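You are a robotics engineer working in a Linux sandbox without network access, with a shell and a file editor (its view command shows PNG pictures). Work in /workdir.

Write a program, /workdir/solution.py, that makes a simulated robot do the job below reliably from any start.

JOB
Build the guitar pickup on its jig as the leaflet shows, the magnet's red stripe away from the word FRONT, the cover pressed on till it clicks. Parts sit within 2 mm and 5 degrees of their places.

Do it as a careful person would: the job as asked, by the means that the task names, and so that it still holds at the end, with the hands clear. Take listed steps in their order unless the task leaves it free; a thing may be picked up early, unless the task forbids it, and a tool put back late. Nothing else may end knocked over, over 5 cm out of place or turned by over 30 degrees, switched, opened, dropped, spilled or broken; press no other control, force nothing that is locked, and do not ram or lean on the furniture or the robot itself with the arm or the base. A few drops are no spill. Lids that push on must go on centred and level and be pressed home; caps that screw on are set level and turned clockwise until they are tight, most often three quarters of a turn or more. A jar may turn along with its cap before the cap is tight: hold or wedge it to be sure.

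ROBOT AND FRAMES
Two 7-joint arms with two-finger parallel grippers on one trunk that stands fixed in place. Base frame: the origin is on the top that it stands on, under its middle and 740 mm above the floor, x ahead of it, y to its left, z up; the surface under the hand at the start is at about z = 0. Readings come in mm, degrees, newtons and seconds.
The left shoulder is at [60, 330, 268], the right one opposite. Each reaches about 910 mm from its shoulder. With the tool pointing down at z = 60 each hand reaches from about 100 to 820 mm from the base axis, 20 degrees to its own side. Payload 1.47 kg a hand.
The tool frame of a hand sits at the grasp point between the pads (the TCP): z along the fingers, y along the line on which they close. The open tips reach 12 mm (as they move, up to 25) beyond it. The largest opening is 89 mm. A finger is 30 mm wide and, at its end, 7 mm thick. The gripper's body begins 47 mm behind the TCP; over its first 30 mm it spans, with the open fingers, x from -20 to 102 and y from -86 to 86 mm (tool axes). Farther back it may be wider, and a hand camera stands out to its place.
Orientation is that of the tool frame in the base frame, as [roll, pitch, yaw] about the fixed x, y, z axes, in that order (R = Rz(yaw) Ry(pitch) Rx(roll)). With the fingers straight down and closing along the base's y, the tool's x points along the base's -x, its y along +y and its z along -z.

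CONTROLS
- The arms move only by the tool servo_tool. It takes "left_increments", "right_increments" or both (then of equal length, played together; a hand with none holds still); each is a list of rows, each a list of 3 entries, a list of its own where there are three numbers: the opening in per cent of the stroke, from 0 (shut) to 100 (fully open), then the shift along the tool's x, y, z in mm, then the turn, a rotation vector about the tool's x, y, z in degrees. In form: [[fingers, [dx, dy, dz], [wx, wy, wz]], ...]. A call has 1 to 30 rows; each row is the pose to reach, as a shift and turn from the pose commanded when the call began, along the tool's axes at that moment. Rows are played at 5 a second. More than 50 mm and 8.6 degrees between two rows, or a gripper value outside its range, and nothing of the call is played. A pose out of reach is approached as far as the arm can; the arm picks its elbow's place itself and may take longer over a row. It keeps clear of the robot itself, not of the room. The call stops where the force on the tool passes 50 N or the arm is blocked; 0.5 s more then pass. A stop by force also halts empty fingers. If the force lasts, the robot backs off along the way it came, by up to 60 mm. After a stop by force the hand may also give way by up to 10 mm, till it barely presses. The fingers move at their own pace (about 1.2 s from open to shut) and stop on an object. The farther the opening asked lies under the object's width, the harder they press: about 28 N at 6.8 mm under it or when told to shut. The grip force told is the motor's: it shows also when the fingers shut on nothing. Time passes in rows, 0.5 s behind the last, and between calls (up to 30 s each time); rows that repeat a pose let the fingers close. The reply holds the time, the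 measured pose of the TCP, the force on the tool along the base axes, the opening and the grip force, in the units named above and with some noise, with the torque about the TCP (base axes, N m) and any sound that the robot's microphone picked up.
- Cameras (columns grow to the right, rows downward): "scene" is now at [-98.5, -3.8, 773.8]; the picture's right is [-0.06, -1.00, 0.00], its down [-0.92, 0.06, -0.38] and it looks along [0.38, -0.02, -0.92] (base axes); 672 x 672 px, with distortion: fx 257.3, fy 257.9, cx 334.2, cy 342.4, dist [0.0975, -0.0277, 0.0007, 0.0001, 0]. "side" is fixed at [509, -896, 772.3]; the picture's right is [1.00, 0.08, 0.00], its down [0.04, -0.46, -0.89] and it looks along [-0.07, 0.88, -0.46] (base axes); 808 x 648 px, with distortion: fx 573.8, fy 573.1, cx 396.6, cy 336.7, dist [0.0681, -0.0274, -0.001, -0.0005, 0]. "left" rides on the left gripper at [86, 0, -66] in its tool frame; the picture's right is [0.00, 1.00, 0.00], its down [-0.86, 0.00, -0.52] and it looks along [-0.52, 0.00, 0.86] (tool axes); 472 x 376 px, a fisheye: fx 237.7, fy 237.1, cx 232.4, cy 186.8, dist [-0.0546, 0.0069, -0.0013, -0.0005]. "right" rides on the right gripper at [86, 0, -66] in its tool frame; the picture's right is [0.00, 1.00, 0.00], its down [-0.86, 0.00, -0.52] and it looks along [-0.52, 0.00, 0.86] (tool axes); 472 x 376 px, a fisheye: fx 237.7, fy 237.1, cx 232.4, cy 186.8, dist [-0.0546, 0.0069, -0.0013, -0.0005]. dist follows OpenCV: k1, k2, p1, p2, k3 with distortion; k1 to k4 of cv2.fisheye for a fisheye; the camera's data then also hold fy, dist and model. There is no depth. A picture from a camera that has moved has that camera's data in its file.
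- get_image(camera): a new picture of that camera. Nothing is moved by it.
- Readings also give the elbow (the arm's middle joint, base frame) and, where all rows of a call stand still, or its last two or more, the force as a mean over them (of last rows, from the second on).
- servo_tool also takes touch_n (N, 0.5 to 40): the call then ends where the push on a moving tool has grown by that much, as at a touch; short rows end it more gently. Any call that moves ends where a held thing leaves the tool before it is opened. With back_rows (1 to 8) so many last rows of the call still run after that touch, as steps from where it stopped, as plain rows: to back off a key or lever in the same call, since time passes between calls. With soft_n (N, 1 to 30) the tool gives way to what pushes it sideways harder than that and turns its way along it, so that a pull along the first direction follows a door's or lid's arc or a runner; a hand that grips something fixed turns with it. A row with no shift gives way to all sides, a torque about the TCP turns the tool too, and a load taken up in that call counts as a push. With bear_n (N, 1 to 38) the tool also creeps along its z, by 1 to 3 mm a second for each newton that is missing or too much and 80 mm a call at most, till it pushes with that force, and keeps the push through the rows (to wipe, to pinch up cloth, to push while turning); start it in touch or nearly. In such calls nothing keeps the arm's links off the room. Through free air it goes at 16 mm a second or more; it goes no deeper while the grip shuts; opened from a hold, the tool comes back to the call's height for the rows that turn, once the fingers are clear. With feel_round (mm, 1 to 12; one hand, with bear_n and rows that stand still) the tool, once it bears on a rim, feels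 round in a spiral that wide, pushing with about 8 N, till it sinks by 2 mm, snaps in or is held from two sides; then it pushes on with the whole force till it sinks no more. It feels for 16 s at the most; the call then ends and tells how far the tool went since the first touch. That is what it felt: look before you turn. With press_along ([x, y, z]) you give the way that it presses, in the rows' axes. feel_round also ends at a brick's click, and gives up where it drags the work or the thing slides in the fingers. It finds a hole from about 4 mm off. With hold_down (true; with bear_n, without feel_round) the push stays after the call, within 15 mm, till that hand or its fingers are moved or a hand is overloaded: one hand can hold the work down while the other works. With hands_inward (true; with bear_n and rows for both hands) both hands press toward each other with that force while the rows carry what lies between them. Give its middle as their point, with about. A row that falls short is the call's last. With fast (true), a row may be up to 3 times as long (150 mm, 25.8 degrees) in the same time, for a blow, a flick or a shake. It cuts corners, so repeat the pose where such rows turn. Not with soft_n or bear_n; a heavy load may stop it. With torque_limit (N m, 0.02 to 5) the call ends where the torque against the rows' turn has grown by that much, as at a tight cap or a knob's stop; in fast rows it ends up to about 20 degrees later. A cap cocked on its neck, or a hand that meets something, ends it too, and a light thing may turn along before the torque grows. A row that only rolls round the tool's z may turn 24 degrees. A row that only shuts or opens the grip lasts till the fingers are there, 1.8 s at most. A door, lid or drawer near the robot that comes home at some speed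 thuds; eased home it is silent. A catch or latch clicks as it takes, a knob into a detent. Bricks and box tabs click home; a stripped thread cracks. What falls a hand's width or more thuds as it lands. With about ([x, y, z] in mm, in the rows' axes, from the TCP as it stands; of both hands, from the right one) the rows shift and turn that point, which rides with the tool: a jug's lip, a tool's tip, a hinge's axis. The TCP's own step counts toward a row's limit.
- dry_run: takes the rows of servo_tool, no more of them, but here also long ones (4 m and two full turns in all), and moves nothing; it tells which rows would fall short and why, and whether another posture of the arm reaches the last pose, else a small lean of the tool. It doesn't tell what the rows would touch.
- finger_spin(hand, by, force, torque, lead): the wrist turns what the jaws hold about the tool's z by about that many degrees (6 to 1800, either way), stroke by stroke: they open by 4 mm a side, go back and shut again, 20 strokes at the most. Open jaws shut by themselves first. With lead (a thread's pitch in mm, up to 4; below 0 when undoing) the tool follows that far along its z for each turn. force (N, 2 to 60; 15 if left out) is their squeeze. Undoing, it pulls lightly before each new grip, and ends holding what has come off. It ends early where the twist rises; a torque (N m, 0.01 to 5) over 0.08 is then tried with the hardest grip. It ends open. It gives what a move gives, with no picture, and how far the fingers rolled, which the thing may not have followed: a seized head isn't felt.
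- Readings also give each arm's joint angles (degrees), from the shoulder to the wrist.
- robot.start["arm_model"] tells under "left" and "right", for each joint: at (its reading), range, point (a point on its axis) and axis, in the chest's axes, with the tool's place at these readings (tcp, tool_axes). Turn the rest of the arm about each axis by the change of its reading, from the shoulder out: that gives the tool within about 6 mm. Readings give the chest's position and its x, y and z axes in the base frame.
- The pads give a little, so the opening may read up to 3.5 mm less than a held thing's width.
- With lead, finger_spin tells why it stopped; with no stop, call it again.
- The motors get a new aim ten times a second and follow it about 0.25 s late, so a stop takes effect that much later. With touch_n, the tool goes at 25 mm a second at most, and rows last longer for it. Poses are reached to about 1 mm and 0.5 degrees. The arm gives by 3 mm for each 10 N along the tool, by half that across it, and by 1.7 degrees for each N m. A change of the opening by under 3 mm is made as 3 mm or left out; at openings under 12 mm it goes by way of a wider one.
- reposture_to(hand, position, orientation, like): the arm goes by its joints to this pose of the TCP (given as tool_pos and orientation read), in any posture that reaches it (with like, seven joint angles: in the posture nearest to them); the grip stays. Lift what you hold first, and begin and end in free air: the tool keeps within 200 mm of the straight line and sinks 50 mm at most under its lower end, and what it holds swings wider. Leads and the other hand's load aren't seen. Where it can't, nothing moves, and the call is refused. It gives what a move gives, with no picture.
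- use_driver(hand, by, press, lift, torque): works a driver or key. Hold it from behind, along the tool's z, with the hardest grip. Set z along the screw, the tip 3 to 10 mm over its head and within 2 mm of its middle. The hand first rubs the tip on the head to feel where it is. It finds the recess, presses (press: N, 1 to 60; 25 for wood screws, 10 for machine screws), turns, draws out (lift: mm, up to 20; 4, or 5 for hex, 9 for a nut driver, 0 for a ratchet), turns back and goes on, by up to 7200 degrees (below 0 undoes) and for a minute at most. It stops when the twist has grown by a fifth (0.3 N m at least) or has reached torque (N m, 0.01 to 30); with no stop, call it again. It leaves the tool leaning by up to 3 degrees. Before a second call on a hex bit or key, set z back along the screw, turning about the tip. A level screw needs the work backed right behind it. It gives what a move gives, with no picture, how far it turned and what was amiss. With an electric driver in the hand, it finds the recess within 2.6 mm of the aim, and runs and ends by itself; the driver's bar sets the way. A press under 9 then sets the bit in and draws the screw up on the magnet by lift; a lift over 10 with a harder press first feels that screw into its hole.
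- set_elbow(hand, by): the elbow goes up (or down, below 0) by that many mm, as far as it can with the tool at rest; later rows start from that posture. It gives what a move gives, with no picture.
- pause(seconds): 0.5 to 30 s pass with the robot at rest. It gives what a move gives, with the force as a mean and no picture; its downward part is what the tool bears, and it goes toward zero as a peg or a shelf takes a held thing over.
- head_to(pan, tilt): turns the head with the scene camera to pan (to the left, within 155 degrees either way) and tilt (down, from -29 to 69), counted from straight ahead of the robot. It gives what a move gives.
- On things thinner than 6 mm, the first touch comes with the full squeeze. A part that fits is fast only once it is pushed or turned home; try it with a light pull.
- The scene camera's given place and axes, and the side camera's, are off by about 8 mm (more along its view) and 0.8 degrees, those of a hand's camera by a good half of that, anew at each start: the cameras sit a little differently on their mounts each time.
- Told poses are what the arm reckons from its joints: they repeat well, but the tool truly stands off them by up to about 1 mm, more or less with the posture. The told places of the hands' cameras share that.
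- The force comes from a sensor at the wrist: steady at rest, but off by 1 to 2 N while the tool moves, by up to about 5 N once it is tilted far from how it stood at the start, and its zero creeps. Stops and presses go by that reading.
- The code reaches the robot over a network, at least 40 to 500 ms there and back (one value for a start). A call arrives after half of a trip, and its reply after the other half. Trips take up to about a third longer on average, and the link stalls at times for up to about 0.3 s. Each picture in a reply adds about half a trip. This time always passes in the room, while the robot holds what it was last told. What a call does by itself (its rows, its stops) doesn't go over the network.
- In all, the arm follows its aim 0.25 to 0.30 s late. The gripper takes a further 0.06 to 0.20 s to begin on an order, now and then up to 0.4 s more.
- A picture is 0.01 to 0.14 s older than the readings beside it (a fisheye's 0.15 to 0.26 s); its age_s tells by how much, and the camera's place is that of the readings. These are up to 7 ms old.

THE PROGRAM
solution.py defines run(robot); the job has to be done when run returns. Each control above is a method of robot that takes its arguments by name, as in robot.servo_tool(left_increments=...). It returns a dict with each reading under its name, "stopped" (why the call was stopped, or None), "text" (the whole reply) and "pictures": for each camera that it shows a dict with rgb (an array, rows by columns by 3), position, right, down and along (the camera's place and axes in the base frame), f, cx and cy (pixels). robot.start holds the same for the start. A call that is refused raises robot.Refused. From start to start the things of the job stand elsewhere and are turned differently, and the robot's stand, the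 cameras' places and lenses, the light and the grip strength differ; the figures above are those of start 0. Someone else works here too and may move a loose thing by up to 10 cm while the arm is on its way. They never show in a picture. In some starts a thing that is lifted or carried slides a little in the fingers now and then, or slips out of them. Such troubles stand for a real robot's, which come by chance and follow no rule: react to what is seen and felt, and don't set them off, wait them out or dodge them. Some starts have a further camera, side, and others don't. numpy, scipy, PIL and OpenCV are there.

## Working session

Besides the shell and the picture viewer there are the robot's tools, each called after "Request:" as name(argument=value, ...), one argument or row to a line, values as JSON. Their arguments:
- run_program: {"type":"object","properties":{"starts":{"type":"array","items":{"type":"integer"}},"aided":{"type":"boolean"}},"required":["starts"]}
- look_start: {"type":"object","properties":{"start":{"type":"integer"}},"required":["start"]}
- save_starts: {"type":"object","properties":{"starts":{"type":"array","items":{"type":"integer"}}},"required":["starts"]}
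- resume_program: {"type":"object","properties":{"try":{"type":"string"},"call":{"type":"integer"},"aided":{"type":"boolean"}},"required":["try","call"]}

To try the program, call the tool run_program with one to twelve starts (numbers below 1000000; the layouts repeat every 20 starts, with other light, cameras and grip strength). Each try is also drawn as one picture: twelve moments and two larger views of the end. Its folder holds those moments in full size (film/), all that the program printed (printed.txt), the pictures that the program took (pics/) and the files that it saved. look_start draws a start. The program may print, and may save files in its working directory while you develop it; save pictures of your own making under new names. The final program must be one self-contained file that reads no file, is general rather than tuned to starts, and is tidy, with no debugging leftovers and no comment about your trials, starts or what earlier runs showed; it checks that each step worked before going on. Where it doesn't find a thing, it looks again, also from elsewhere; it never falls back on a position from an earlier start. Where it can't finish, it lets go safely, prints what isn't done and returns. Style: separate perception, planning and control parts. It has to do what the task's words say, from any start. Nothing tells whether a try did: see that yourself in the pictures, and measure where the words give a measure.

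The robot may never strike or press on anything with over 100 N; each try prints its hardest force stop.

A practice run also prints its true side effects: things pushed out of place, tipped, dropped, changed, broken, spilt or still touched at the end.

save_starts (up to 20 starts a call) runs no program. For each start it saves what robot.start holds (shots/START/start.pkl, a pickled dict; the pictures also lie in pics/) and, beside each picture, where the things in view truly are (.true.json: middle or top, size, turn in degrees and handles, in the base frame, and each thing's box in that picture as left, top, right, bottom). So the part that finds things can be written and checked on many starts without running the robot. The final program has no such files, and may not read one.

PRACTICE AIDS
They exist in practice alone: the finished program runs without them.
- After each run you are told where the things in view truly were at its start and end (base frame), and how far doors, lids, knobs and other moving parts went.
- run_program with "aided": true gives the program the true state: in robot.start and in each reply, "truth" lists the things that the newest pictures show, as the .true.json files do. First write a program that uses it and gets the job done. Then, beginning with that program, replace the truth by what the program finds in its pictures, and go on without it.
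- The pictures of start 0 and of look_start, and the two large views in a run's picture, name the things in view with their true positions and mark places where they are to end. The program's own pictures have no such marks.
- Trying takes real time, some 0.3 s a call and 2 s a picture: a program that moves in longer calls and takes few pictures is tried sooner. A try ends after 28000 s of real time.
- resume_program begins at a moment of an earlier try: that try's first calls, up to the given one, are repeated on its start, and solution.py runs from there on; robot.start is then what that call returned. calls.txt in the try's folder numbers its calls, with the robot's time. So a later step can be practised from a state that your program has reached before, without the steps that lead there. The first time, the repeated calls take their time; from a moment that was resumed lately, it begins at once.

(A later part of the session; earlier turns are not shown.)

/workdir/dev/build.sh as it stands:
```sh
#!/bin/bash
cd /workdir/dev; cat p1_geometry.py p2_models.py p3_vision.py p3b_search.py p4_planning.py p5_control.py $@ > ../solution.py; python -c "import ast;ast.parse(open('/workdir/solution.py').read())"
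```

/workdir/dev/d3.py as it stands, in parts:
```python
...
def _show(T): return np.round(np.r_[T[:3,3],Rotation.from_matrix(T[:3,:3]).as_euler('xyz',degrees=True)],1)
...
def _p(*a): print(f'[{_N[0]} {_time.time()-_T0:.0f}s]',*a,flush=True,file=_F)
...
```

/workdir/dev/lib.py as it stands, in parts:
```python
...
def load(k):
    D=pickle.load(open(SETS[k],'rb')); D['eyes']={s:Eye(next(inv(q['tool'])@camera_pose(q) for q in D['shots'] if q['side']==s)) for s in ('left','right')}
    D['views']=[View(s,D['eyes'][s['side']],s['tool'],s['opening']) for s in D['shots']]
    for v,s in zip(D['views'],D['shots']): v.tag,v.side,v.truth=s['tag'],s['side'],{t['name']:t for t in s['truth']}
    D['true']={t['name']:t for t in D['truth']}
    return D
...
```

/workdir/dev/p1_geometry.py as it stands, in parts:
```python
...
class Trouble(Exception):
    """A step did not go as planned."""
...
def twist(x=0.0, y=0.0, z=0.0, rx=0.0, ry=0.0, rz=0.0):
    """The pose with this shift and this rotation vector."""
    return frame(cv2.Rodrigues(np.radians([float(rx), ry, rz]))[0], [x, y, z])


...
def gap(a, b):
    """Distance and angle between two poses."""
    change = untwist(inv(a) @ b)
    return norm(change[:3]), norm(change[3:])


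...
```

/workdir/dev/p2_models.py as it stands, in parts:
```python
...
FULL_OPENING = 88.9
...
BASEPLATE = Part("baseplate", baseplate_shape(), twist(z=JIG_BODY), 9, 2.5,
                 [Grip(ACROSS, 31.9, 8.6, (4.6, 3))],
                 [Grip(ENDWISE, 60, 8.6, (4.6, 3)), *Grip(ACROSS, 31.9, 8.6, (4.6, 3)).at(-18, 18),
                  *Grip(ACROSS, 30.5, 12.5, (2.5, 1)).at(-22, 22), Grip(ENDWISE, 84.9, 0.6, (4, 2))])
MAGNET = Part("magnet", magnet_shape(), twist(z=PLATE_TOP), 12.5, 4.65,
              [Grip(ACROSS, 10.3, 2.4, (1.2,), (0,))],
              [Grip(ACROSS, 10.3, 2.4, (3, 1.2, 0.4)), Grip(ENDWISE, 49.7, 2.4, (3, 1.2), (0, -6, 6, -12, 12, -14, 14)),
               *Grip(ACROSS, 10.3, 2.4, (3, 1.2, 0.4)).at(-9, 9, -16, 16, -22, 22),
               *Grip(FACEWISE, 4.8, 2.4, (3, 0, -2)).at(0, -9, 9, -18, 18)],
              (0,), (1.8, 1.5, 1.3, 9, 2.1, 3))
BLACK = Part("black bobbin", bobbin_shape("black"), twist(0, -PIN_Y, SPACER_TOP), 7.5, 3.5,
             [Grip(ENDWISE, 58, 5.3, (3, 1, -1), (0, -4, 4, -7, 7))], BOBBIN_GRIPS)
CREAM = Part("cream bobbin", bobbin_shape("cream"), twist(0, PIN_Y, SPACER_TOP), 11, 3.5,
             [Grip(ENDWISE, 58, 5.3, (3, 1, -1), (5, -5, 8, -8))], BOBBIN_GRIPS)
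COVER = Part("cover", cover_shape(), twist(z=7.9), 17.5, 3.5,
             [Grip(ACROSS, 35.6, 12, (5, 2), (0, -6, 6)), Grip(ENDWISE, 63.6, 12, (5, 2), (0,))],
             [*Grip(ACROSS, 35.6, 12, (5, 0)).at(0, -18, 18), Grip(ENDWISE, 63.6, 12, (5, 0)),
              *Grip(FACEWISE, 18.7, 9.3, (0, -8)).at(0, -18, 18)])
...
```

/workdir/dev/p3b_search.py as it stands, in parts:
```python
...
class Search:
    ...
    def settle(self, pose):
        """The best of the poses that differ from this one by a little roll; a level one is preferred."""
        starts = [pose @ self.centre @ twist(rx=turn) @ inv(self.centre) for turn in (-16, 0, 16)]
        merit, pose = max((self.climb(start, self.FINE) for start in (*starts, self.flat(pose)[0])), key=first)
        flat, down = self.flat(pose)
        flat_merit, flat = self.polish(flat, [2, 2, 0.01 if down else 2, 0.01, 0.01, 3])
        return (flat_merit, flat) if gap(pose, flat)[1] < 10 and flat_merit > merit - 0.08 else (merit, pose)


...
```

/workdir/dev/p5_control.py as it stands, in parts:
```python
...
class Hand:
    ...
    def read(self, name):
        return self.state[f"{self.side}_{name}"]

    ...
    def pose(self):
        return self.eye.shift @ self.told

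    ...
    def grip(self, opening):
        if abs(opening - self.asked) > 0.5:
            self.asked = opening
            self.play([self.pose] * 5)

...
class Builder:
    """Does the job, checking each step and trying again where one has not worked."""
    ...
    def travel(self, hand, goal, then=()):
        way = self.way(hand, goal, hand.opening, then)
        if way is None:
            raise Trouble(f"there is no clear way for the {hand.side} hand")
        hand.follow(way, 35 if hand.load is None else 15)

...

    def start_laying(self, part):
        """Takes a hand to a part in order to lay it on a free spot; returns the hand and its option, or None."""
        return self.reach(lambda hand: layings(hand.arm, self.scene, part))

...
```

```bash
cd /workdir/dev; python - <<'E'
def sub(f,a,b):
    s=open(f).read(); assert s.count(a)==1,(f,a,s.count(a)); open(f,'w').write(s.replace(a,b))
sub('p3b_search.py','''        return (flat_merit, flat) if gap(pose, flat)[1] < 10 and flat_merit > merit - 0.08 else (merit, pose)
''','''        level = gap(pose, flat)[1] < 10 and flat_merit > merit - (0.16 if down else 0.08)
        return (flat_merit, flat) if level else (merit, pose)
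''')
sub('p5_control.py','''    def start_laying(self, part):
        """Takes a hand to a part in order to lay it on a free spot; returns the hand and its option, or None."""
''','''    def start_laying(self, part):
        """Takes a hand to a part in order to lay it on a free spot; returns the hand and its option, or None."""
''')
E
cat > d7.py <<'E'

# ---- development: drops on purpose along the way and over the assembly
import os as _os
_RNG=np.random.default_rng(int.from_bytes(_os.urandom(4),'little'))
_TODO=[BASEPLATE,MAGNET,MAGNET,MAGNET,BLACK,CREAM,COVER]
_insert=Builder.insert
def _drop(self,hand,move):
    part=move.part
    if part not in _TODO: return _insert(self,hand,move)
    _TODO.remove(part); r=_RNG
    s=r.choice([3,8,16]); t=move.target@twist(*r.normal(size=2)*s,part.entry+r.uniform(10,30),rz=r.normal()*s*1.5)@twist(rx=r.uniform(-1,1)*20)
    if r.random()<0.5:
        here=hand.pose@hand.load.pose; f=r.uniform(0,0.8); t[:2,3]+=f*(here-t)[:2,3]
    try: self.travel(hand,t@inv(hand.load.pose))
    except Trouble: return _insert(self,hand,move)
    a=hand.asked; hand.grip(min(move.width+12,FULL_OPENING)); hand.grip(a)
    _p('SABOTAGE',part.name,_show(t))
    raise Trouble(f'dropped')
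Builder.insert=_drop
E
./build.sh d3.py d7.py; awk 'length>120' p*.py
```

```text
(no output)
```

Request:
run_program(
  starts=[60,61,63,64,65,66,67,68],
  aided=true,
)

```text
start 60: the program ran to its end; ended at 1661 s after 1091 calls; force stops 0; side effects: none; picture: runs/039_start60/film.png
truly, at the start (base frame, mm): pickup baseplate middle [106.0, 44.0, 16.0], turned -9.0 degrees; bar magnet middle [290.0, 180.0, 20.0], turned 90.0 degrees; black coil bobbin middle [393.0, -1.0, 6.0], turned -63.0 degrees; cream coil bobbin middle [122.0, -39.0, 10.0], turned 69.0 degrees; pickup cover middle [259.0, -136.0, 19.0], turned 103.0 degrees; guitar pickup leaflet middle [544.0, -56.0, 133.0], turned -87.0 degrees; pickup jig middle [245.0, 40.0, 22.0], turned -90.0 degrees; pickup work board middle [245.0, 40.0, 9.0], turned -90.0 degrees; yellow pedal lead middle [264.0, -423.0, 4.0]; yellow patch plug middle [155.0, -402.0, 7.0], turned -90.0 degrees; green pedal lead middle [264.0, -507.0, 4.0]; blue pedal lead middle [264.0, 503.0, 4.0]
truly, at the end (base frame, mm): pickup baseplate middle [245.0, 40.0, 38.0], turned -90.0 degrees; bar magnet middle [245.0, 40.0, 39.0], turned -90.0 degrees; black coil bobbin middle [237.0, 40.0, 47.0], turned -90.0 degrees; cream coil bobbin middle [252.0, 40.0, 47.0], turned -90.0 degrees; pickup cover middle [245.0, 40.0, 45.0], turned 90.0 degrees; yellow pedal lead middle [264.0, -423.0, 4.0]; green pedal lead middle [264.0, -507.0, 4.0]; blue pedal lead middle [264.0, 503.0, 4.0]; yellow patch plug middle [155.0, -402.0, 7.0], turned -90.0 degrees; yellow patch plug middle [155.0, -444.0, 7.0], turned -90.0 degrees; green patch plug middle [155.0, -486.0, 7.0], turned -90.0 degrees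; blue patch plug middle [155.0, 524.0, 7.0], turned -90.0 degrees; green patch plug middle [155.0, -528.0, 7.0], turned -90.0 degrees; red pedal lead middle [264.0, 587.0, 4.0]; red patch plug middle [155.0, 566.0, 7.0], turned -90.0 degrees; red patch plug middle [155.0, 608.0, 7.0], turned -90.0 degrees
Trying again: dropped.
Trying again: dropped.
Trying again: the fingers missed the magnet.
Trying again: dropped.
Trying again: the fingers missed the magnet.
Trying again: dropped.
Trying again: dropped.
Trying again: dropped.
Trying again: dropped.
Trying again: the left hand did not get through (stopped in row 19 (left hand): the held thing left the tool; the commanded pose is now the measured one).
Trying again: the left hand did not get through (stopped in row 7 (left hand): the held thing left the tool; the commanded pose is now the measured one).
The pickup is built, and its cover has clicked.

start 61: the program ran to its end; ended at 1457 s after 836 calls; force stops 0; side effects: none; picture: runs/039_start61/film.png
truly, at the start (base frame, mm): pickup baseplate middle [192.0, 174.0, 16.0], turned 98.0 degrees; bar magnet middle [340.0, 130.0, 20.0], turned 90.0 degrees; black coil bobbin middle [403.0, -154.0, 15.0], turned -109.0 degrees; cream coil bobbin middle [200.0, -123.0, 15.0], turned 101.0 degrees; pickup cover middle [311.0, -155.0, 19.0], turned 93.0 degrees; guitar pickup leaflet middle [581.0, 59.0, 133.0], turned -85.0 degrees; pickup jig middle [295.0, -10.0, 22.0], turned -90.0 degrees; pickup work board middle [295.0, -10.0, 9.0], turned -90.0 degrees; yellow pedal lead middle [314.0, -473.0, 4.0]; blue pedal lead middle [314.0, 453.0, 4.0]; yellow patch plug middle [205.0, -452.0, 7.0], turned -90.0 degrees; blue patch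 plug middle [205.0, 432.0, 7.0], turned -90.0 degrees
truly, at the end (base frame, mm): pickup baseplate middle [295.0, -10.0, 38.0], turned 90.0 degrees; bar magnet middle [295.0, -10.0, 39.0], turned -90.0 degrees; black coil bobbin middle [288.0, -10.0, 47.0], turned 90.0 degrees; cream coil bobbin middle [303.0, -11.0, 47.0], turned -90.0 degrees; pickup cover middle [295.0, -10.0, 45.0], turned 90.0 degrees; blue pedal lead middle [314.0, 453.0, 4.0]; yellow pedal lead middle [314.0, -473.0, 4.0]; blue patch plug middle [205.0, 432.0, 7.0], turned -90.0 degrees; yellow patch plug middle [205.0, -452.0, 7.0], turned -90.0 degrees; blue patch plug middle [205.0, 474.0, 7.0], turned -90.0 degrees; yellow patch plug middle [205.0, -494.0, 7.0], turned -90.0 degrees; red patch plug middle [205.0, 516.0, 7.0], turned -90.0 degrees; red pedal lead middle [314.0, 537.0, 4.0]; green patch plug middle [205.0, -536.0, 7.0], turned -90.0 degrees; green pedal lead middle [314.0, -557.0, 4.0]; red patch plug middle [205.0, 558.0, 7.0], turned -90.0 degrees
truly, parts that move: teal box left side turns from 90 (shut) to 0 (open) degrees: 0 at the start, 0 to 0 on the way, 0 at the end; teal box left back ear turns from 90 (shut) to 0 (open) degrees: 0 at the start, 0 to 0 on the way, 0 at the end; teal box left front ear turns from 90 (shut) to 0 (open) degrees: -0 at the start, -0 to -0 on the way, -0 at the end
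Trying again: dropped.
Trying again: dropped.
Trying again: dropped.
Trying again: dropped.
Trying again: dropped.
Trying again: the fingers missed the black bobbin.
Trying again: dropped.
Trying again: dropped.
The pickup is built, and its cover has clicked.

start 63: the program ran to its end; ended at 1768 s after 926 calls; force stops 0; side effects: none; picture: runs/039_start63/film.png
truly, at the start (base frame, mm): pickup baseplate middle [189.0, 96.0, 16.0], turned -2.0 degrees; bar magnet middle [340.0, 230.0, 20.0], turned 90.0 degrees; black coil bobbin middle [378.0, 230.0, 15.0], turned 110.0 degrees; cream coil bobbin middle [259.0, -127.0, 12.0], turned 23.0 degrees; pickup cover middle [297.0, -28.0, 19.0], turned 45.0 degrees; guitar pickup leaflet middle [576.0, 51.0, 133.0], turned -81.0 degrees; blue pedal lead middle [314.0, 553.0, 4.0]; pickup jig middle [295.0, 90.0, 22.0], turned -90.0 degrees; pickup work board middle [295.0, 90.0, 9.0], turned -90.0 degrees; blue patch plug middle [205.0, 532.0, 7.0], turned -90.0 degrees; red pedal lead middle [314.0, 637.0, 4.0]; blue patch plug middle [205.0, 574.0, 7.0], turned -90.0 degrees; red patch plug middle [205.0, 616.0, 7.0], turned -90.0 degrees; red patch plug middle [205.0, 658.0, 7.0], turned -90.0 degrees; drum pad set volume knob middle [811.0, -170.0, 84.0], turned to 0.0 degrees (shut 0.0, open 270.0)
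truly, at the end (base frame, mm): pickup baseplate middle [295.0, 90.0, 38.0], turned 90.0 degrees; bar magnet middle [295.0, 90.0, 39.0], turned -91.0 degrees; black coil bobbin middle [288.0, 90.0, 47.0], turned 90.0 degrees; cream coil bobbin middle [303.0, 90.0, 47.0], turned 90.0 degrees; pickup cover middle [295.0, 90.0, 45.0], turned -89.0 degrees; green pedal lead middle [314.0, -457.0, 4.0]; yellow pedal lead middle [314.0, -373.0, 4.0]; green patch plug middle [205.0, -436.0, 7.0], turned -90.0 degrees; yellow patch plug middle [205.0, -394.0, 7.0], turned -90.0 degrees; green patch plug middle [205.0, -478.0, 7.0], turned -90.0 degrees; yellow patch plug middle [205.0, -352.0, 7.0], turned -90.0 degrees; blue patch plug middle [205.0, 532.0, 7.0], turned -90.0 degrees; blue pedal lead middle [314.0, 553.0, 4.0]; blue patch plug middle [205.0, 574.0, 7.0], turned -90.0 degrees; red patch plug middle [205.0, 616.0, 7.0], turned -90.0 degrees; red pedal lead middle [314.0, 637.0, 4.0]
truly, parts that move: drum pad set volume knob turns from 0 (shut) to 270 (open) degrees: 0 at the start, 0 to 0 on the way, 0 at the end
Trying again: dropped.
Trying again: dropped.
Trying again: dropped.
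Trying again: dropped.
Trying again: dropped.
Trying again: dropped.
Trying again: dropped.
The pickup is built, and its cover has clicked.

start 64: the program ran to its end; ended at 1454 s after 870 calls; force stops 0; side effects: none; picture: runs/039_start64/film.png
truly, at the start (base frame, mm): pickup baseplate middle [206.0, 66.0, 20.0], turned -121.0 degrees; bar magnet middle [340.0, 130.0, 20.0], turned 90.0 degrees; black coil bobbin middle [456.0, -22.0, 6.0], turned 4.0 degrees; cream coil bobbin middle [208.0, -78.0, 15.0], turned -134.0 degrees; pickup cover middle [293.0, -150.0, 19.0], turned -90.0 degrees; guitar pickup leaflet middle [610.0, -11.0, 133.0], turned -92.0 degrees; pickup jig middle [295.0, -10.0, 22.0], turned -90.0 degrees; pickup work board middle [295.0, -10.0, 9.0], turned -90.0 degrees; yellow pedal lead middle [314.0, -473.0, 4.0]; yellow patch plug middle [205.0, -452.0, 7.0], turned -90.0 degrees; yellow patch plug middle [205.0, -494.0, 7.0], turned -90.0 degrees; drum pad set volume knob middle [811.0, -270.0, 84.0], turned to 0.0 degrees (shut 0.0, open 270.0)
truly, at the end (base frame, mm): pickup baseplate middle [295.0, -10.0, 38.0], turned -90.0 degrees; bar magnet middle [296.0, -10.0, 39.0], turned -90.0 degrees; black coil bobbin middle [287.0, -10.0, 47.0], turned -91.0 degrees; cream coil bobbin middle [303.0, -10.0, 47.0], turned -90.0 degrees; pickup cover middle [295.0, -10.0, 45.0], turned -90.0 degrees; blue pedal lead middle [314.0, 453.0, 4.0]; yellow pedal lead middle [314.0, -473.0, 4.0]; blue patch plug middle [205.0, 432.0, 7.0], turned -90.0 degrees; yellow patch plug middle [205.0, -452.0, 7.0], turned -90.0 degrees; blue patch plug middle [205.0, 474.0, 7.0], turned -90.0 degrees; yellow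 patch plug middle [205.0, -494.0, 7.0], turned -90.0 degrees; red pedal lead middle [314.0, 537.0, 4.0]; red patch plug middle [205.0, 516.0, 7.0], turned -90.0 degrees; green patch plug middle [205.0, -536.0, 7.0], turned -90.0 degrees; green pedal lead middle [314.0, -557.0, 4.0]; red patch plug middle [205.0, 558.0, 7.0], turned -90.0 degrees
truly, parts that move: drum pad set volume knob turns from 0 (shut) to 270 (open) degrees: 0 at the start, 0 to 0 on the way, 0 at the end
Trying again: dropped.
Trying again: dropped.
Trying again: dropped.
Trying again: dropped.
Trying again: dropped.
Trying again: the left hand did not get through (stopped in row 2 (left hand): the held thing left the tool; the commanded pose is now the measured one).
Trying again: the black bobbin has been moved.
Trying again: dropped.
Trying again: dropped.
The pickup is built, and its cover has clicked.

start 65: the program ran to its end; ended at 1782 s after 917 calls; force stops 0; side effects: none; picture: runs/039_start65/film.png
truly, at the start (base frame, mm): pickup baseplate middle [232.0, 161.0, 20.0], turned -127.0 degrees; bar magnet middle [340.0, 130.0, 20.0], turned 90.0 degrees; black coil bobbin middle [433.0, -100.0, 6.0], turned -63.0 degrees; cream coil bobbin middle [158.0, 103.0, 6.0], turned -64.0 degrees; pickup cover middle [312.0, -210.0, 19.0], turned 146.0 degrees; guitar pickup leaflet middle [592.0, -20.0, 133.0], turned -94.0 degrees; pickup jig middle [295.0, -10.0, 22.0], turned -90.0 degrees; pickup work board middle [295.0, -10.0, 9.0], turned -90.0 degrees; yellow pedal lead middle [314.0, -473.0, 4.0]; blue pedal lead middle [314.0, 453.0, 4.0]; yellow patch plug middle [205.0, -452.0, 7.0], turned -90.0 degrees; blue patch plug middle [205.0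, 432.0, 7.0], turned -90.0 degrees; drum pad set volume knob middle [811.0, -270.0, 84.0], turned to 0.0 degrees (shut 0.0, open 270.0); yellow patch plug middle [205.0, -494.0, 7.0], turned -90.0 degrees; blue patch plug middle [205.0, 474.0, 7.0], turned -90.0 degrees
truly, at the end (base frame, mm): pickup baseplate middle [295.0, -10.0, 38.0], turned 90.0 degrees; bar magnet middle [295.0, -11.0, 39.0], turned -90.0 degrees; black coil bobbin middle [287.0, -10.0, 47.0], turned 90.0 degrees; cream coil bobbin middle [303.0, -10.0, 47.0], turned 90.0 degrees; pickup cover middle [295.0, -10.0, 45.0], turned -90.0 degrees; blue pedal lead middle [314.0, 453.0, 4.0]; yellow pedal lead middle [314.0, -473.0, 4.0]; yellow patch plug middle [205.0, -452.0, 7.0], turned -90.0 degrees; blue patch plug middle [205.0, 432.0, 7.0], turned -90.0 degrees; blue patch plug middle [205.0, 474.0, 7.0], turned -90.0 degrees; yellow patch plug middle [205.0, -494.0, 7.0], turned -90.0 degrees; red pedal lead middle [314.0, 537.0, 4.0]; red patch plug middle [205.0, 516.0, 7.0], turned -90.0 degrees; green patch plug middle [205.0, -536.0, 7.0], turned -90.0 degrees; green pedal lead middle [314.0, -557.0, 4.0]; red patch plug middle [205.0, 558.0, 7.0], turned -90.0 degrees
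truly, parts that move: drum pad set volume knob turns from 0 (shut) to 270 (open) degrees: 0 at the start, 0 to 0 on the way, 0 at the end
Trying again: dropped.
Trying again: dropped.
Trying again: dropped.
Trying again: dropped.
Trying again: dropped.
Trying again: dropped.
Trying again: dropped.
The pickup is built, and its cover has clicked.

start 66: the program ran to its end; ended at 1390 s after 898 calls; force stops 0; side effects: none; picture: runs/039_start66/film.png
truly, at the start (base frame, mm): pickup baseplate middle [257.0, 217.0, 20.0], turned 145.0 degrees; bar magnet middle [340.0, 180.0, 20.0], turned 90.0 degrees; black coil bobbin middle [445.0, 166.0, 6.0], turned 53.0 degrees; cream coil bobbin middle [170.0, -75.0, 11.0], turned -147.0 degrees; pickup cover middle [281.0, -130.0, 19.0], turned -29.0 degrees; blue pedal lead middle [314.0, 503.0, 4.0]; guitar pickup leaflet middle [607.0, -14.0, 133.0], turned -88.0 degrees; pickup jig middle [295.0, 40.0, 22.0], turned -90.0 degrees; pickup work board middle [295.0, 40.0, 9.0], turned -90.0 degrees; blue patch plug middle [205.0, 482.0, 7.0], turned -90.0 degrees; red pedal lead middle [314.0, 587.0, 4.0]; blue patch plug middle [205.0, 524.0, 7.0], turned -90.0 degrees; red patch plug middle [205.0, 566.0, 7.0], turned -90.0 degrees; red patch plug middle [205.0, 608.0, 7.0], turned -90.0 degrees
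truly, at the end (base frame, mm): pickup baseplate middle [295.0, 40.0, 38.0], turned -90.0 degrees; bar magnet middle [295.0, 41.0, 39.0], turned -90.0 degrees; black coil bobbin middle [287.0, 40.0, 47.0], turned 90.0 degrees; cream coil bobbin middle [303.0, 40.0, 47.0], turned 90.0 degrees; pickup cover middle [295.0, 40.0, 45.0], turned 90.0 degrees; yellow pedal lead middle [314.0, -423.0, 4.0]; yellow patch plug middle [205.0, -402.0, 7.0], turned -90.0 degrees; yellow patch plug middle [205.0, -444.0, 7.0], turned -90.0 degrees; blue pedal lead middle [314.0, 503.0, 4.0]; green pedal lead middle [314.0, -507.0, 4.0]; blue patch plug middle [205.0, 482.0, 7.0], turned -90.0 degrees; green patch plug middle [205.0, -486.0, 7.0], turned -90.0 degrees; blue patch plug middle [205.0, 524.0, 7.0], turned -90.0 degrees; green patch plug middle [205.0, -528.0, 7.0], turned -90.0 degrees; red patch plug middle [205.0, 566.0, 7.0], turned -90.0 degrees; red pedal lead middle [314.0, 587.0, 4.0]
Trying again: dropped.
Trying again: dropped.
Trying again: the magnet has slipped.
Trying again: dropped.
Trying again: dropped.
Trying again: dropped.
Trying again: dropped.
Trying again: the cover has been moved.
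The pickup is built, and its cover has clicked.

start 67: the program ran to its end; ended at 948 s after 630 calls; force stops 0; side effects: none; picture: runs/039_start67/film.png
truly, at the start (base frame, mm): pickup baseplate middle [209.0, 136.0, 20.0], turned 104.0 degrees; bar magnet middle [340.0, 130.0, 20.0], turned 90.0 degrees; black coil bobbin middle [387.0, -185.0, 15.0], turned -89.0 degrees; cream coil bobbin middle [189.0, -51.0, 15.0], turned -92.0 degrees; pickup cover middle [293.0, -150.0, 19.0], turned -90.0 degrees; guitar pickup leaflet middle [563.0, -102.0, 133.0], turned -100.0 degrees; pickup jig middle [295.0, -10.0, 22.0], turned -90.0 degrees; pickup work board middle [295.0, -10.0, 9.0], turned -90.0 degrees; blue pedal lead middle [314.0, 453.0, 4.0]; yellow pedal lead middle [314.0, -473.0, 4.0]; blue patch plug middle [205.0, 432.0, 7.0], turned -90.0 degrees; yellow patch plug middle [205.0, -452.0, 7.0], turned -90.0 degrees; blue patch plug middle [205.0, 474.0, 7.0], turned -90.0 degrees
truly, at the end (base frame, mm): pickup baseplate middle [295.0, -10.0, 38.0], turned 90.0 degrees; bar magnet middle [341.0, 130.0, 23.0], turned 91.0 degrees; black coil bobbin middle [387.0, -185.0, 15.0], turned -89.0 degrees; cream coil bobbin middle [189.0, -51.0, 15.0], turned -92.0 degrees; pickup cover middle [293.0, -150.0, 19.0], turned -90.0 degrees; blue pedal lead middle [314.0, 453.0, 4.0]; yellow pedal lead middle [314.0, -473.0, 4.0]; blue patch plug middle [205.0, 432.0, 7.0], turned -90.0 degrees; yellow patch plug middle [205.0, -452.0, 7.0], turned -90.0 degrees; blue patch plug middle [205.0, 474.0, 7.0], turned -90.0 degrees; yellow patch plug middle [205.0, -494.0, 7.0], turned -90.0 degrees; red pedal lead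 middle [314.0, 537.0, 4.0]; red patch plug middle [205.0, 516.0, 7.0], turned -90.0 degrees; green patch plug middle [205.0, -536.0, 7.0], turned -90.0 degrees; green pedal lead middle [314.0, -557.0, 4.0]; red patch plug middle [205.0, 558.0, 7.0], turned -90.0 degrees
Trying again: dropped.
Trying again: dropped.
Trying again: dropped.
Trying again: the magnet has been moved.
Trying again: the magnet has been moved.
Trying again: dropped.
Gave up, as the magnet could not be fitted. Not done: the magnet is not fitted, the black bobbin is not fitted, the cream bobbin is not fitted, the cover is not fitted, the cover is not pressed home.

start 68: the program ran to its end; ended at 1529 s after 955 calls; force stops 0; side effects: none; picture: runs/039_start68/film.png
truly, at the start (base frame, mm): pickup baseplate middle [181.0, -17.0, 16.0], turned -3.0 degrees; bar magnet middle [340.0, 130.0, 20.0], turned 90.0 degrees; black coil bobbin middle [445.0, 88.0, 6.0], turned -130.0 degrees; cream coil bobbin middle [166.0, -97.0, 7.0], turned 81.0 degrees; pickup cover middle [293.0, -150.0, 19.0], turned -90.0 degrees; guitar pickup leaflet middle [608.0, 5.0, 133.0], turned -89.0 degrees; pickup jig middle [295.0, -10.0, 22.0], turned -90.0 degrees; pickup work board middle [295.0, -10.0, 9.0], turned -90.0 degrees; blue pedal lead middle [314.0, 453.0, 4.0]; yellow pedal lead middle [314.0, -473.0, 4.0]; blue patch plug middle [205.0, 432.0, 7.0], turned -90.0 degrees; yellow patch plug middle [205.0, -452.0, 7.0], turned -90.0 degrees; blue patch plug middle [205.0, 474.0, 7.0], turned -90.0 degrees; yellow patch plug middle [205.0, -494.0, 7.0], turned -90.0 degrees; red pedal lead middle [314.0, 537.0, 4.0]
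truly, at the end (base frame, mm): pickup baseplate middle [295.0, -10.0, 38.0], turned 90.0 degrees; bar magnet middle [295.0, -10.0, 39.0], turned -90.0 degrees; black coil bobbin middle [287.0, -10.0, 47.0], turned -90.0 degrees; cream coil bobbin middle [303.0, -10.0, 47.0], turned 90.0 degrees; pickup cover middle [295.0, -10.0, 45.0], turned -90.0 degrees; blue pedal lead middle [314.0, 453.0, 4.0]; yellow pedal lead middle [314.0, -473.0, 4.0]; blue patch plug middle [205.0, 432.0, 7.0], turned -90.0 degrees; yellow patch plug middle [205.0, -452.0, 7.0], turned -90.0 degrees; blue patch plug middle [205.0, 474.0, 7.0], turned -90.0 degrees; yellow patch plug middle [205.0, -494.0, 7.0], turned -90.0 degrees; red pedal lead middle [314.0, 537.0, 4.0]; red patch plug middle [205.0, 516.0, 7.0], turned -90.0 degrees; green patch plug middle [205.0, -536.0, 7.0], turned -90.0 degrees; green pedal lead middle [314.0, -557.0, 4.0]; red patch plug middle [205.0, 558.0, 7.0], turned -90.0 degrees
Trying again: dropped.
Trying again: the fingers met something above the baseplate.
Trying again: the fingers met something above the baseplate.
Trying again: the fingers met something above the baseplate.
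Trying again: the fingers met something above the baseplate.
Trying again: the magnet has slipped.
Trying again: the magnet did not come up.
Trying again: dropped.
Trying again: dropped.
Trying again: dropped.
Trying again: dropped.
Trying again: the cream bobbin has been moved.
Trying again: the cream bobbin has been moved.
Trying again: the fingers missed the cream bobbin.
Trying again: the fingers missed the cream bobbin.
Trying again: the fingers missed the cream bobbin.
Trying again: dropped.
The pickup is built, and its cover has clicked.
```

```bash
cd /workdir/dev; grep -E "measure|MOVE|>>>|confirm|SABOT|seek|release|offset" ../runs/039_start67/log.txt | sed -n '8,200p' | cut -c1-205
```

```text
[73 143s] confirm baseplate True 16 [208.6 135.3   9.   -0.    0.  104.5] 0.91 true [209.0, 136.0, 20.0] y104.0 t0
[84 150s] SABOTAGE baseplate [285.3 -10.1  61.3   2.1  -0.   96.5]
[84 150s]   release [284.7 -10.3  59.9   2.3  -0.2  96. ] 23.7 0.1
>>> Trying again: dropped.
[93 163s] measure baseplate True [18, 19] [284.6 -10.3  27.    0.    0.  -93.2] [0.89, 0.88] true [285.0, -10.0, 38.0] y87.0 t0
[97 181s] MOVE right baseplate LAY [  0.    0.   25.5 180.    0.   90. ] 68 cost 29 at [ 284.6  -10.3   52.5 -180.    -0.    -3.2] to [254.  124.6   9.   -0.    0.  -89.5]
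[98 181s] confirm baseplate True 20 [284.4  -9.9  27.    0.    0.  -92.7] 0.88 true [285.0, -10.0, 38.0] y87.0 t0
[117 193s]   release [254.1 124.7   9.4   0.3  -0.1 -89.7] 59.9 27.0
[126 208s] measure baseplate True [22, 23] [254.  124.8   9.    0.    0.  -89.1] [0.87, 0.88] true [255.0, 125.0, 20.0] y91.0 t0
[130 210s] MOVE right baseplate fit [  0.    0.   29.2 180.    0.  180. ] 39.9 cost 0 at [254.  124.8  38.2 180.   -0.   90.9] to [294.5 -10.3  27.    0.    0.  -89.7]
[131 211s] confirm baseplate True 24 [254.2 124.8   9.    0.    0.  -88.9] 0.85 true [255.0, 125.0, 20.0] y91.0 t0
[152 223s]   release [294.5 -10.4  26.7  -0.1  -0.1 -89.8] 31.4 26.9
[161 229s] offset baseplate True [27, 28] [-0.51  0.16  0.27  0.41  0.06 -0.15] [0.9, 0.91] [0.67 0.71] true [295.0, -10.0, 38.0] y90.0 t0
[167 237s] measure magnet True [29, 30] [339.9 129.2  16.9   0.   -0.   90. ] [0.79, 0.9] true [340.0, 130.0, 20.0] y90.0 t0
[171 240s] MOVE right magnet fit [  0.    0.   26.5 180.    0.    0. ] 18.3 cost 22 at [ 339.9  129.2   43.4 -180.    -0.    90. ] to [294.4 -10.1  36.3  -0.   -0.  -90. ]
[172 240s] confirm magnet True 31 [339.6 129.1  16.9   0.    0.   89.9] 0.9 true [340.0, 130.0, 20.0] y90.0 t0
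[184 248s] SABOTAGE magnet [297.2   0.9  65.1   0.2  -0.  -87.8]
[184 248s]   release [298.2   0.1  64.7   0.5   0.2 -87.5] 2.2 0.0
>>> Trying again: dropped.
[193 264s] measure magnet False [33, 34] [298.2   0.1  64.7   0.5   0.2 -87.5] [0.27, 0.31] true [296.0, -2.0, 44.0] y-95.0 t90
[200 281s] seek magnet True [35, 36] [298.   -3.3  43.1  92.3   2.6 -94.7] true [296.0, -2.0, 44.0] y-95.0 t90
[206 292s] measure magnet True [37, 38] [297.3  -2.2  42.1  90.   -1.1 -94.3] [0.5, 0.81] true [296.0, -2.0, 44.0] y-95.0 t90
[216 312s] MOVE right magnet LAY [   9.    26.9    2.4  -90.     0.  -180. ] 12.8 cost 1570 at [ 294.3  -10.5   69.3 -180.     1.1   85.7] to [284.8 120.3  14.1  90.    0.  -89.5]
[217 312s] confirm magnet True 41 [297.2  -2.8  42.1  90.   -1.1 -95.1] 0.83 true [296.0, -2.0, 44.0] y-95.0 t90
[235 322s]   release [284.7 120.1  15.2  90.    0.  -89.6] 5.2 26.6
[244 331s] measure magnet True [43, 44] [285.  120.6  14.9  90.    0.1 -89.9] [0.86, 1.0] true [283.0, 121.0, 15.0] y-90.0 t90
[255 358s] MOVE right magnet LAY [  0.   20.3  14.4  90.  -90.    0. ] 57.7 cost 118 at [ 270.6  120.5   35.2  179.9    0.  -179.9] to [241.3 119.9  12.2  40.    0.  -89.5]
[256 359s] confirm magnet True 47 [284.3 120.4  14.9  90.    0.1 -89.4] 1.0 true [283.0, 121.0, 15.0] y-90.0 t90
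[272 367s]   release [241.8 120.3  12.9  39.8   0.  -89.3] 50.0 27.6
[281 380s] measure magnet True [49, 50] [243.6 120.4   8.9  -0.    0.  -89.2] [0.99, 0.86] true [244.0, 121.0, 12.0] y-89.0 t0
[285 382s] MOVE right magnet fit [  0.    0.   26.5 180.    0.  180. ] 18.3 cost 9 at [ 243.6  120.4   35.4 -180.    -0.    90.8] to [294.4 -10.1  36.3  -0.   -0.  -90. ]
[286 383s] confirm magnet True 51 [243.  120.2   8.9  -0.    0.  -88.5] 0.85 true [244.0, 121.0, 12.0] y-89.0 t0
[297 389s] SABOTAGE magnet [289.4  12.6  75.4 -16.9  -0.  -90.9]
[297 389s]   release [289.7  12.2  75.5 -16.8  -0.1 -90.7] 2.2 0.0
>>> Trying again: dropped.
[306 402s] measure magnet False [53, 54] [289.7  12.2  75.5 -16.8  -0.1 -90.7] [0.14, 0.29] true [315.0, 42.0, 30.0] y-52.0 t180
[313 418s] seek magnet True [55, 56] [314.5  41.6  31.7 176.7  -0.3 128.2] true [315.0, 42.0, 30.0] y-52.0 t180
[319 434s] measure magnet True [57, 58] [ 313.9   41.8   31.6 -180.    -0.   128.1] [0.75, 0.99] true [315.0, 42.0, 30.0] y-52.0 t180
[330 448s] MOVE right magnet LAY [  0.    8.  -22.6  -0.  -50.   90. ] 54.7 cost 569 at [ 320.1   46.7   54.2 -180.    50.    38.1] to [335.8 129.7  23.2 104.9  -0.   90.5]
[331 449s] confirm magnet False 61 [ 313.9   41.8   31.6 -180.    -0.   128.1] 0.28 true [315.0, 42.0, 30.0] y-52.0 t180
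[331 449s]   release None 54.8 0.0
>>> Trying again: the magnet has been moved.
[339 466s] measure magnet True [62, 63] [ 313.9   41.6   31.6 -180.     0.   128.1] [0.97, 1.0] true [315.0, 42.0, 30.0] y-52.0 t180
[353 482s] MOVE left magnet LAY [ -0.  -12.2 -20.8   0.   60.   90. ] 54.7 cost 559 at [304.4  34.1  52.4 180.  -60.   38.1] to [ 340.3  129.8   23.2 -104.9   -0.    90.5]
[354 483s] confirm magnet True 66 [ 314.2   42.6   31.6 -180.     0.   128.2] 1.0 true [315.0, 42.0, 30.0] y-52.0 t180
[373 495s]   release [ 340.1  129.7   23.4 -104.8   -0.1   90.8] 50.0 27.9
[382 508s] measure magnet True [68, 69] [336.6 129.3  22.6 -90.   -0.2 -89. ] [0.73, 0.95] true [340.0, 130.0, 23.0] y-90.0 t90
[393 532s] MOVE left magnet LAY [ -0.  -23.8   9.  180.  -40.   90. ] 57.7 cost 120 at [345.6 129.5  46.4 179.6  50.    0.7] to [281.  120.2  12.2 -40.    0.  -89.5]
[394 533s] confirm magnet True 72 [336.1 130.2  22.6 -90.   -0.2 -88.4] 0.51 true [340.0, 130.0, 23.0] y-90.0 t90
[410 542s]   release [281.2 119.8  12.3 -40.1   0.2 -89.2] 50.0 27.3
[419 557s] measure magnet True [74, 75] [280.1 119.6  13.6 180.    0.   89.6] [0.98, 1.0] true [281.0, 120.0, 12.0] y-91.0 t180
[425 578s] MOVE left magnet LAY [  0.    8.  -22.6  -0.   50.  -90. ] 54.7 cost 569 at [ 288.   119.5   36.2 -180.   -50.   179.6] to [340.3 129.8  23.2 104.9   0.  -89.5]
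[426 578s] confirm magnet True 76 [279.9 119.5  13.6 180.    0.   89.3] 0.77 true [281.0, 120.0, 12.0] y-91.0 t180
[443 590s]   release [340.4 129.5  23.5 104.7   0.1 -89.4] 50.0 27.0
[452 603s] measure magnet True [78, 79] [337.3 129.2  23.2 -90.   -0.3 -88.7] [0.73, 0.99] true [340.0, 130.0, 23.0] y91.0 t90
[456 625s] MOVE left magnet LAY [ -0.  -22.3  10.3 180.  -40.   90. ] 57.7 cost 119 at [347.6 129.6  45.5 179.6  50.    1. ] to [281.  120.2  12.2 -40.    0.  -89.5]
[457 625s] confirm magnet False 80 [337.3 129.2  23.2 -90.   -0.3 -88.7] 0.33 true [340.0, 130.0, 23.0] y91.0 t90
[457 625s]   release None 58.1 0.0
>>> Trying again: the magnet has been moved.
[465 641s] measure magnet True [81, 82] [337.  129.7  22.7 -90.   -0.2 -88.7] [0.72, 0.95] true [340.0, 130.0, 23.0] y91.0 t90
[476 670s] MOVE left magnet LAY [ -0.  -17.9  17.7 180.  -80.   90. ] 57.7 cost 121 at [354.8 130.2  40.6 179.8  10.    1.3] to [283.5 120.2  11.1 -25.   -0.   90.5]
[477 671s] confirm magnet True 85 [337.1 130.   22.7 -90.   -0.2 -87.9] 0.73 true [340.0, 130.0, 23.0] y91.0 t90
[495 683s]   release [283.7 120.1  12.6 -25.2  -0.2  90.6] 50.0 27.4
[504 701s] measure magnet True [87, 88] [ 284.5  120.9   13.6 -180.    -0.   -89.1] [1.0, 1.0] true [285.0, 121.0, 12.0] y-90.0 t180
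[510 717s] MOVE left magnet LAY [ -0.   -8.  -22.6   0.   50.   90. ] 54.7 cost 568 at [ 292.4  121.1   36.1 -180.   -50.  -179.1] to [ 340.3  129.8   23.2 -104.9   -0.    90.5]
[511 718s] confirm magnet True 89 [ 284.1  120.5   13.6 -180.    -0.   -89. ] 0.77 true [285.0, 121.0, 12.0] y-90.0 t180
[528 730s]   release [ 340.4  129.8   23.2 -104.8   -0.2   90.5] 50.0 26.7
[537 745s] measure magnet True [91, 92] [342.5 130.1  22.2 -79.8  -0.3  91.7] [0.59, 0.91] true [341.0, 130.0, 23.0] y90.0 t90
[541 772s] MOVE left magnet LAY [ -0.  -15.   20.6 180.   70.  -90. ] 57.7 cost 113 at [ 324.9  129.5   40.6 -179.7   -9.8    1.6] to [284.  120.3  12.2 -40.   -0.   90.5]
[542 773s] confirm magnet True 93 [341.9 130.5  22.2 -79.8  -0.3  90.6] 0.64 true [341.0, 130.0, 23.0] y90.0 t90
[557 781s]   release [284.3 120.4  13.1 -40.    0.1  90.4] 50.0 27.4
[566 798s] measure magnet True [95, 96] [287.8 120.6   8.9  -0.    0.   90. ] [0.92, 0.84] true [288.0, 120.0, 12.0] y89.0 t0
[571 801s] MOVE left magnet fit [  0.    0.   26.5 180.    0.    0. ] 18.3 cost 18 at [287.8 120.6  35.4 180.    0.   90. ] to [294.4 -10.1  36.3  -0.   -0.  -90. ]
[572 802s] confirm magnet True 97 [287.6 119.9   8.9  -0.   -0.   89.6] 0.94 true [288.0, 120.0, 12.0] y89.0 t0
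[584 811s] SABOTAGE magnet [290.8  22.9  66.1   6.3  -0.  -80.2]
[584 811s]   release [290.8  22.9  66.1   6.6   0.3 -80. ] 2.2 0.1
>>> Trying again: dropped.
[593 823s] measure magnet True [99, 100] [ 269.7   29.2   31.6 -180.     0.    72.7] [1.0, 1.0] true [270.0, 30.0, 30.0] y-108.0 t180
[605 844s] MOVE left magnet LAY [  0.   12.2 -20.8   0.   60.  -90. ] 54.7 cost 573 at [ 281.3   25.5   52.4 -180.   -60.   162.7] to [340.3 129.8  23.2 104.9   0.  -89.5]
[606 845s] confirm magnet True 103 [ 269.3   29.5   31.6 -180.     0.    73.3] 0.8 true [270.0, 30.0, 30.0] y-108.0 t180
[626 858s]   release [340.1 129.7  22.8 104.7   0.2 -89.5] 50.0 27.3
>>> Gave up, as the magnet could not be fitted. Not done: the magnet is not fitted, the black bobbin is not fitted, the cream bobbin is not fitted, the cover is not fitted, the cover is not pressed home.
```

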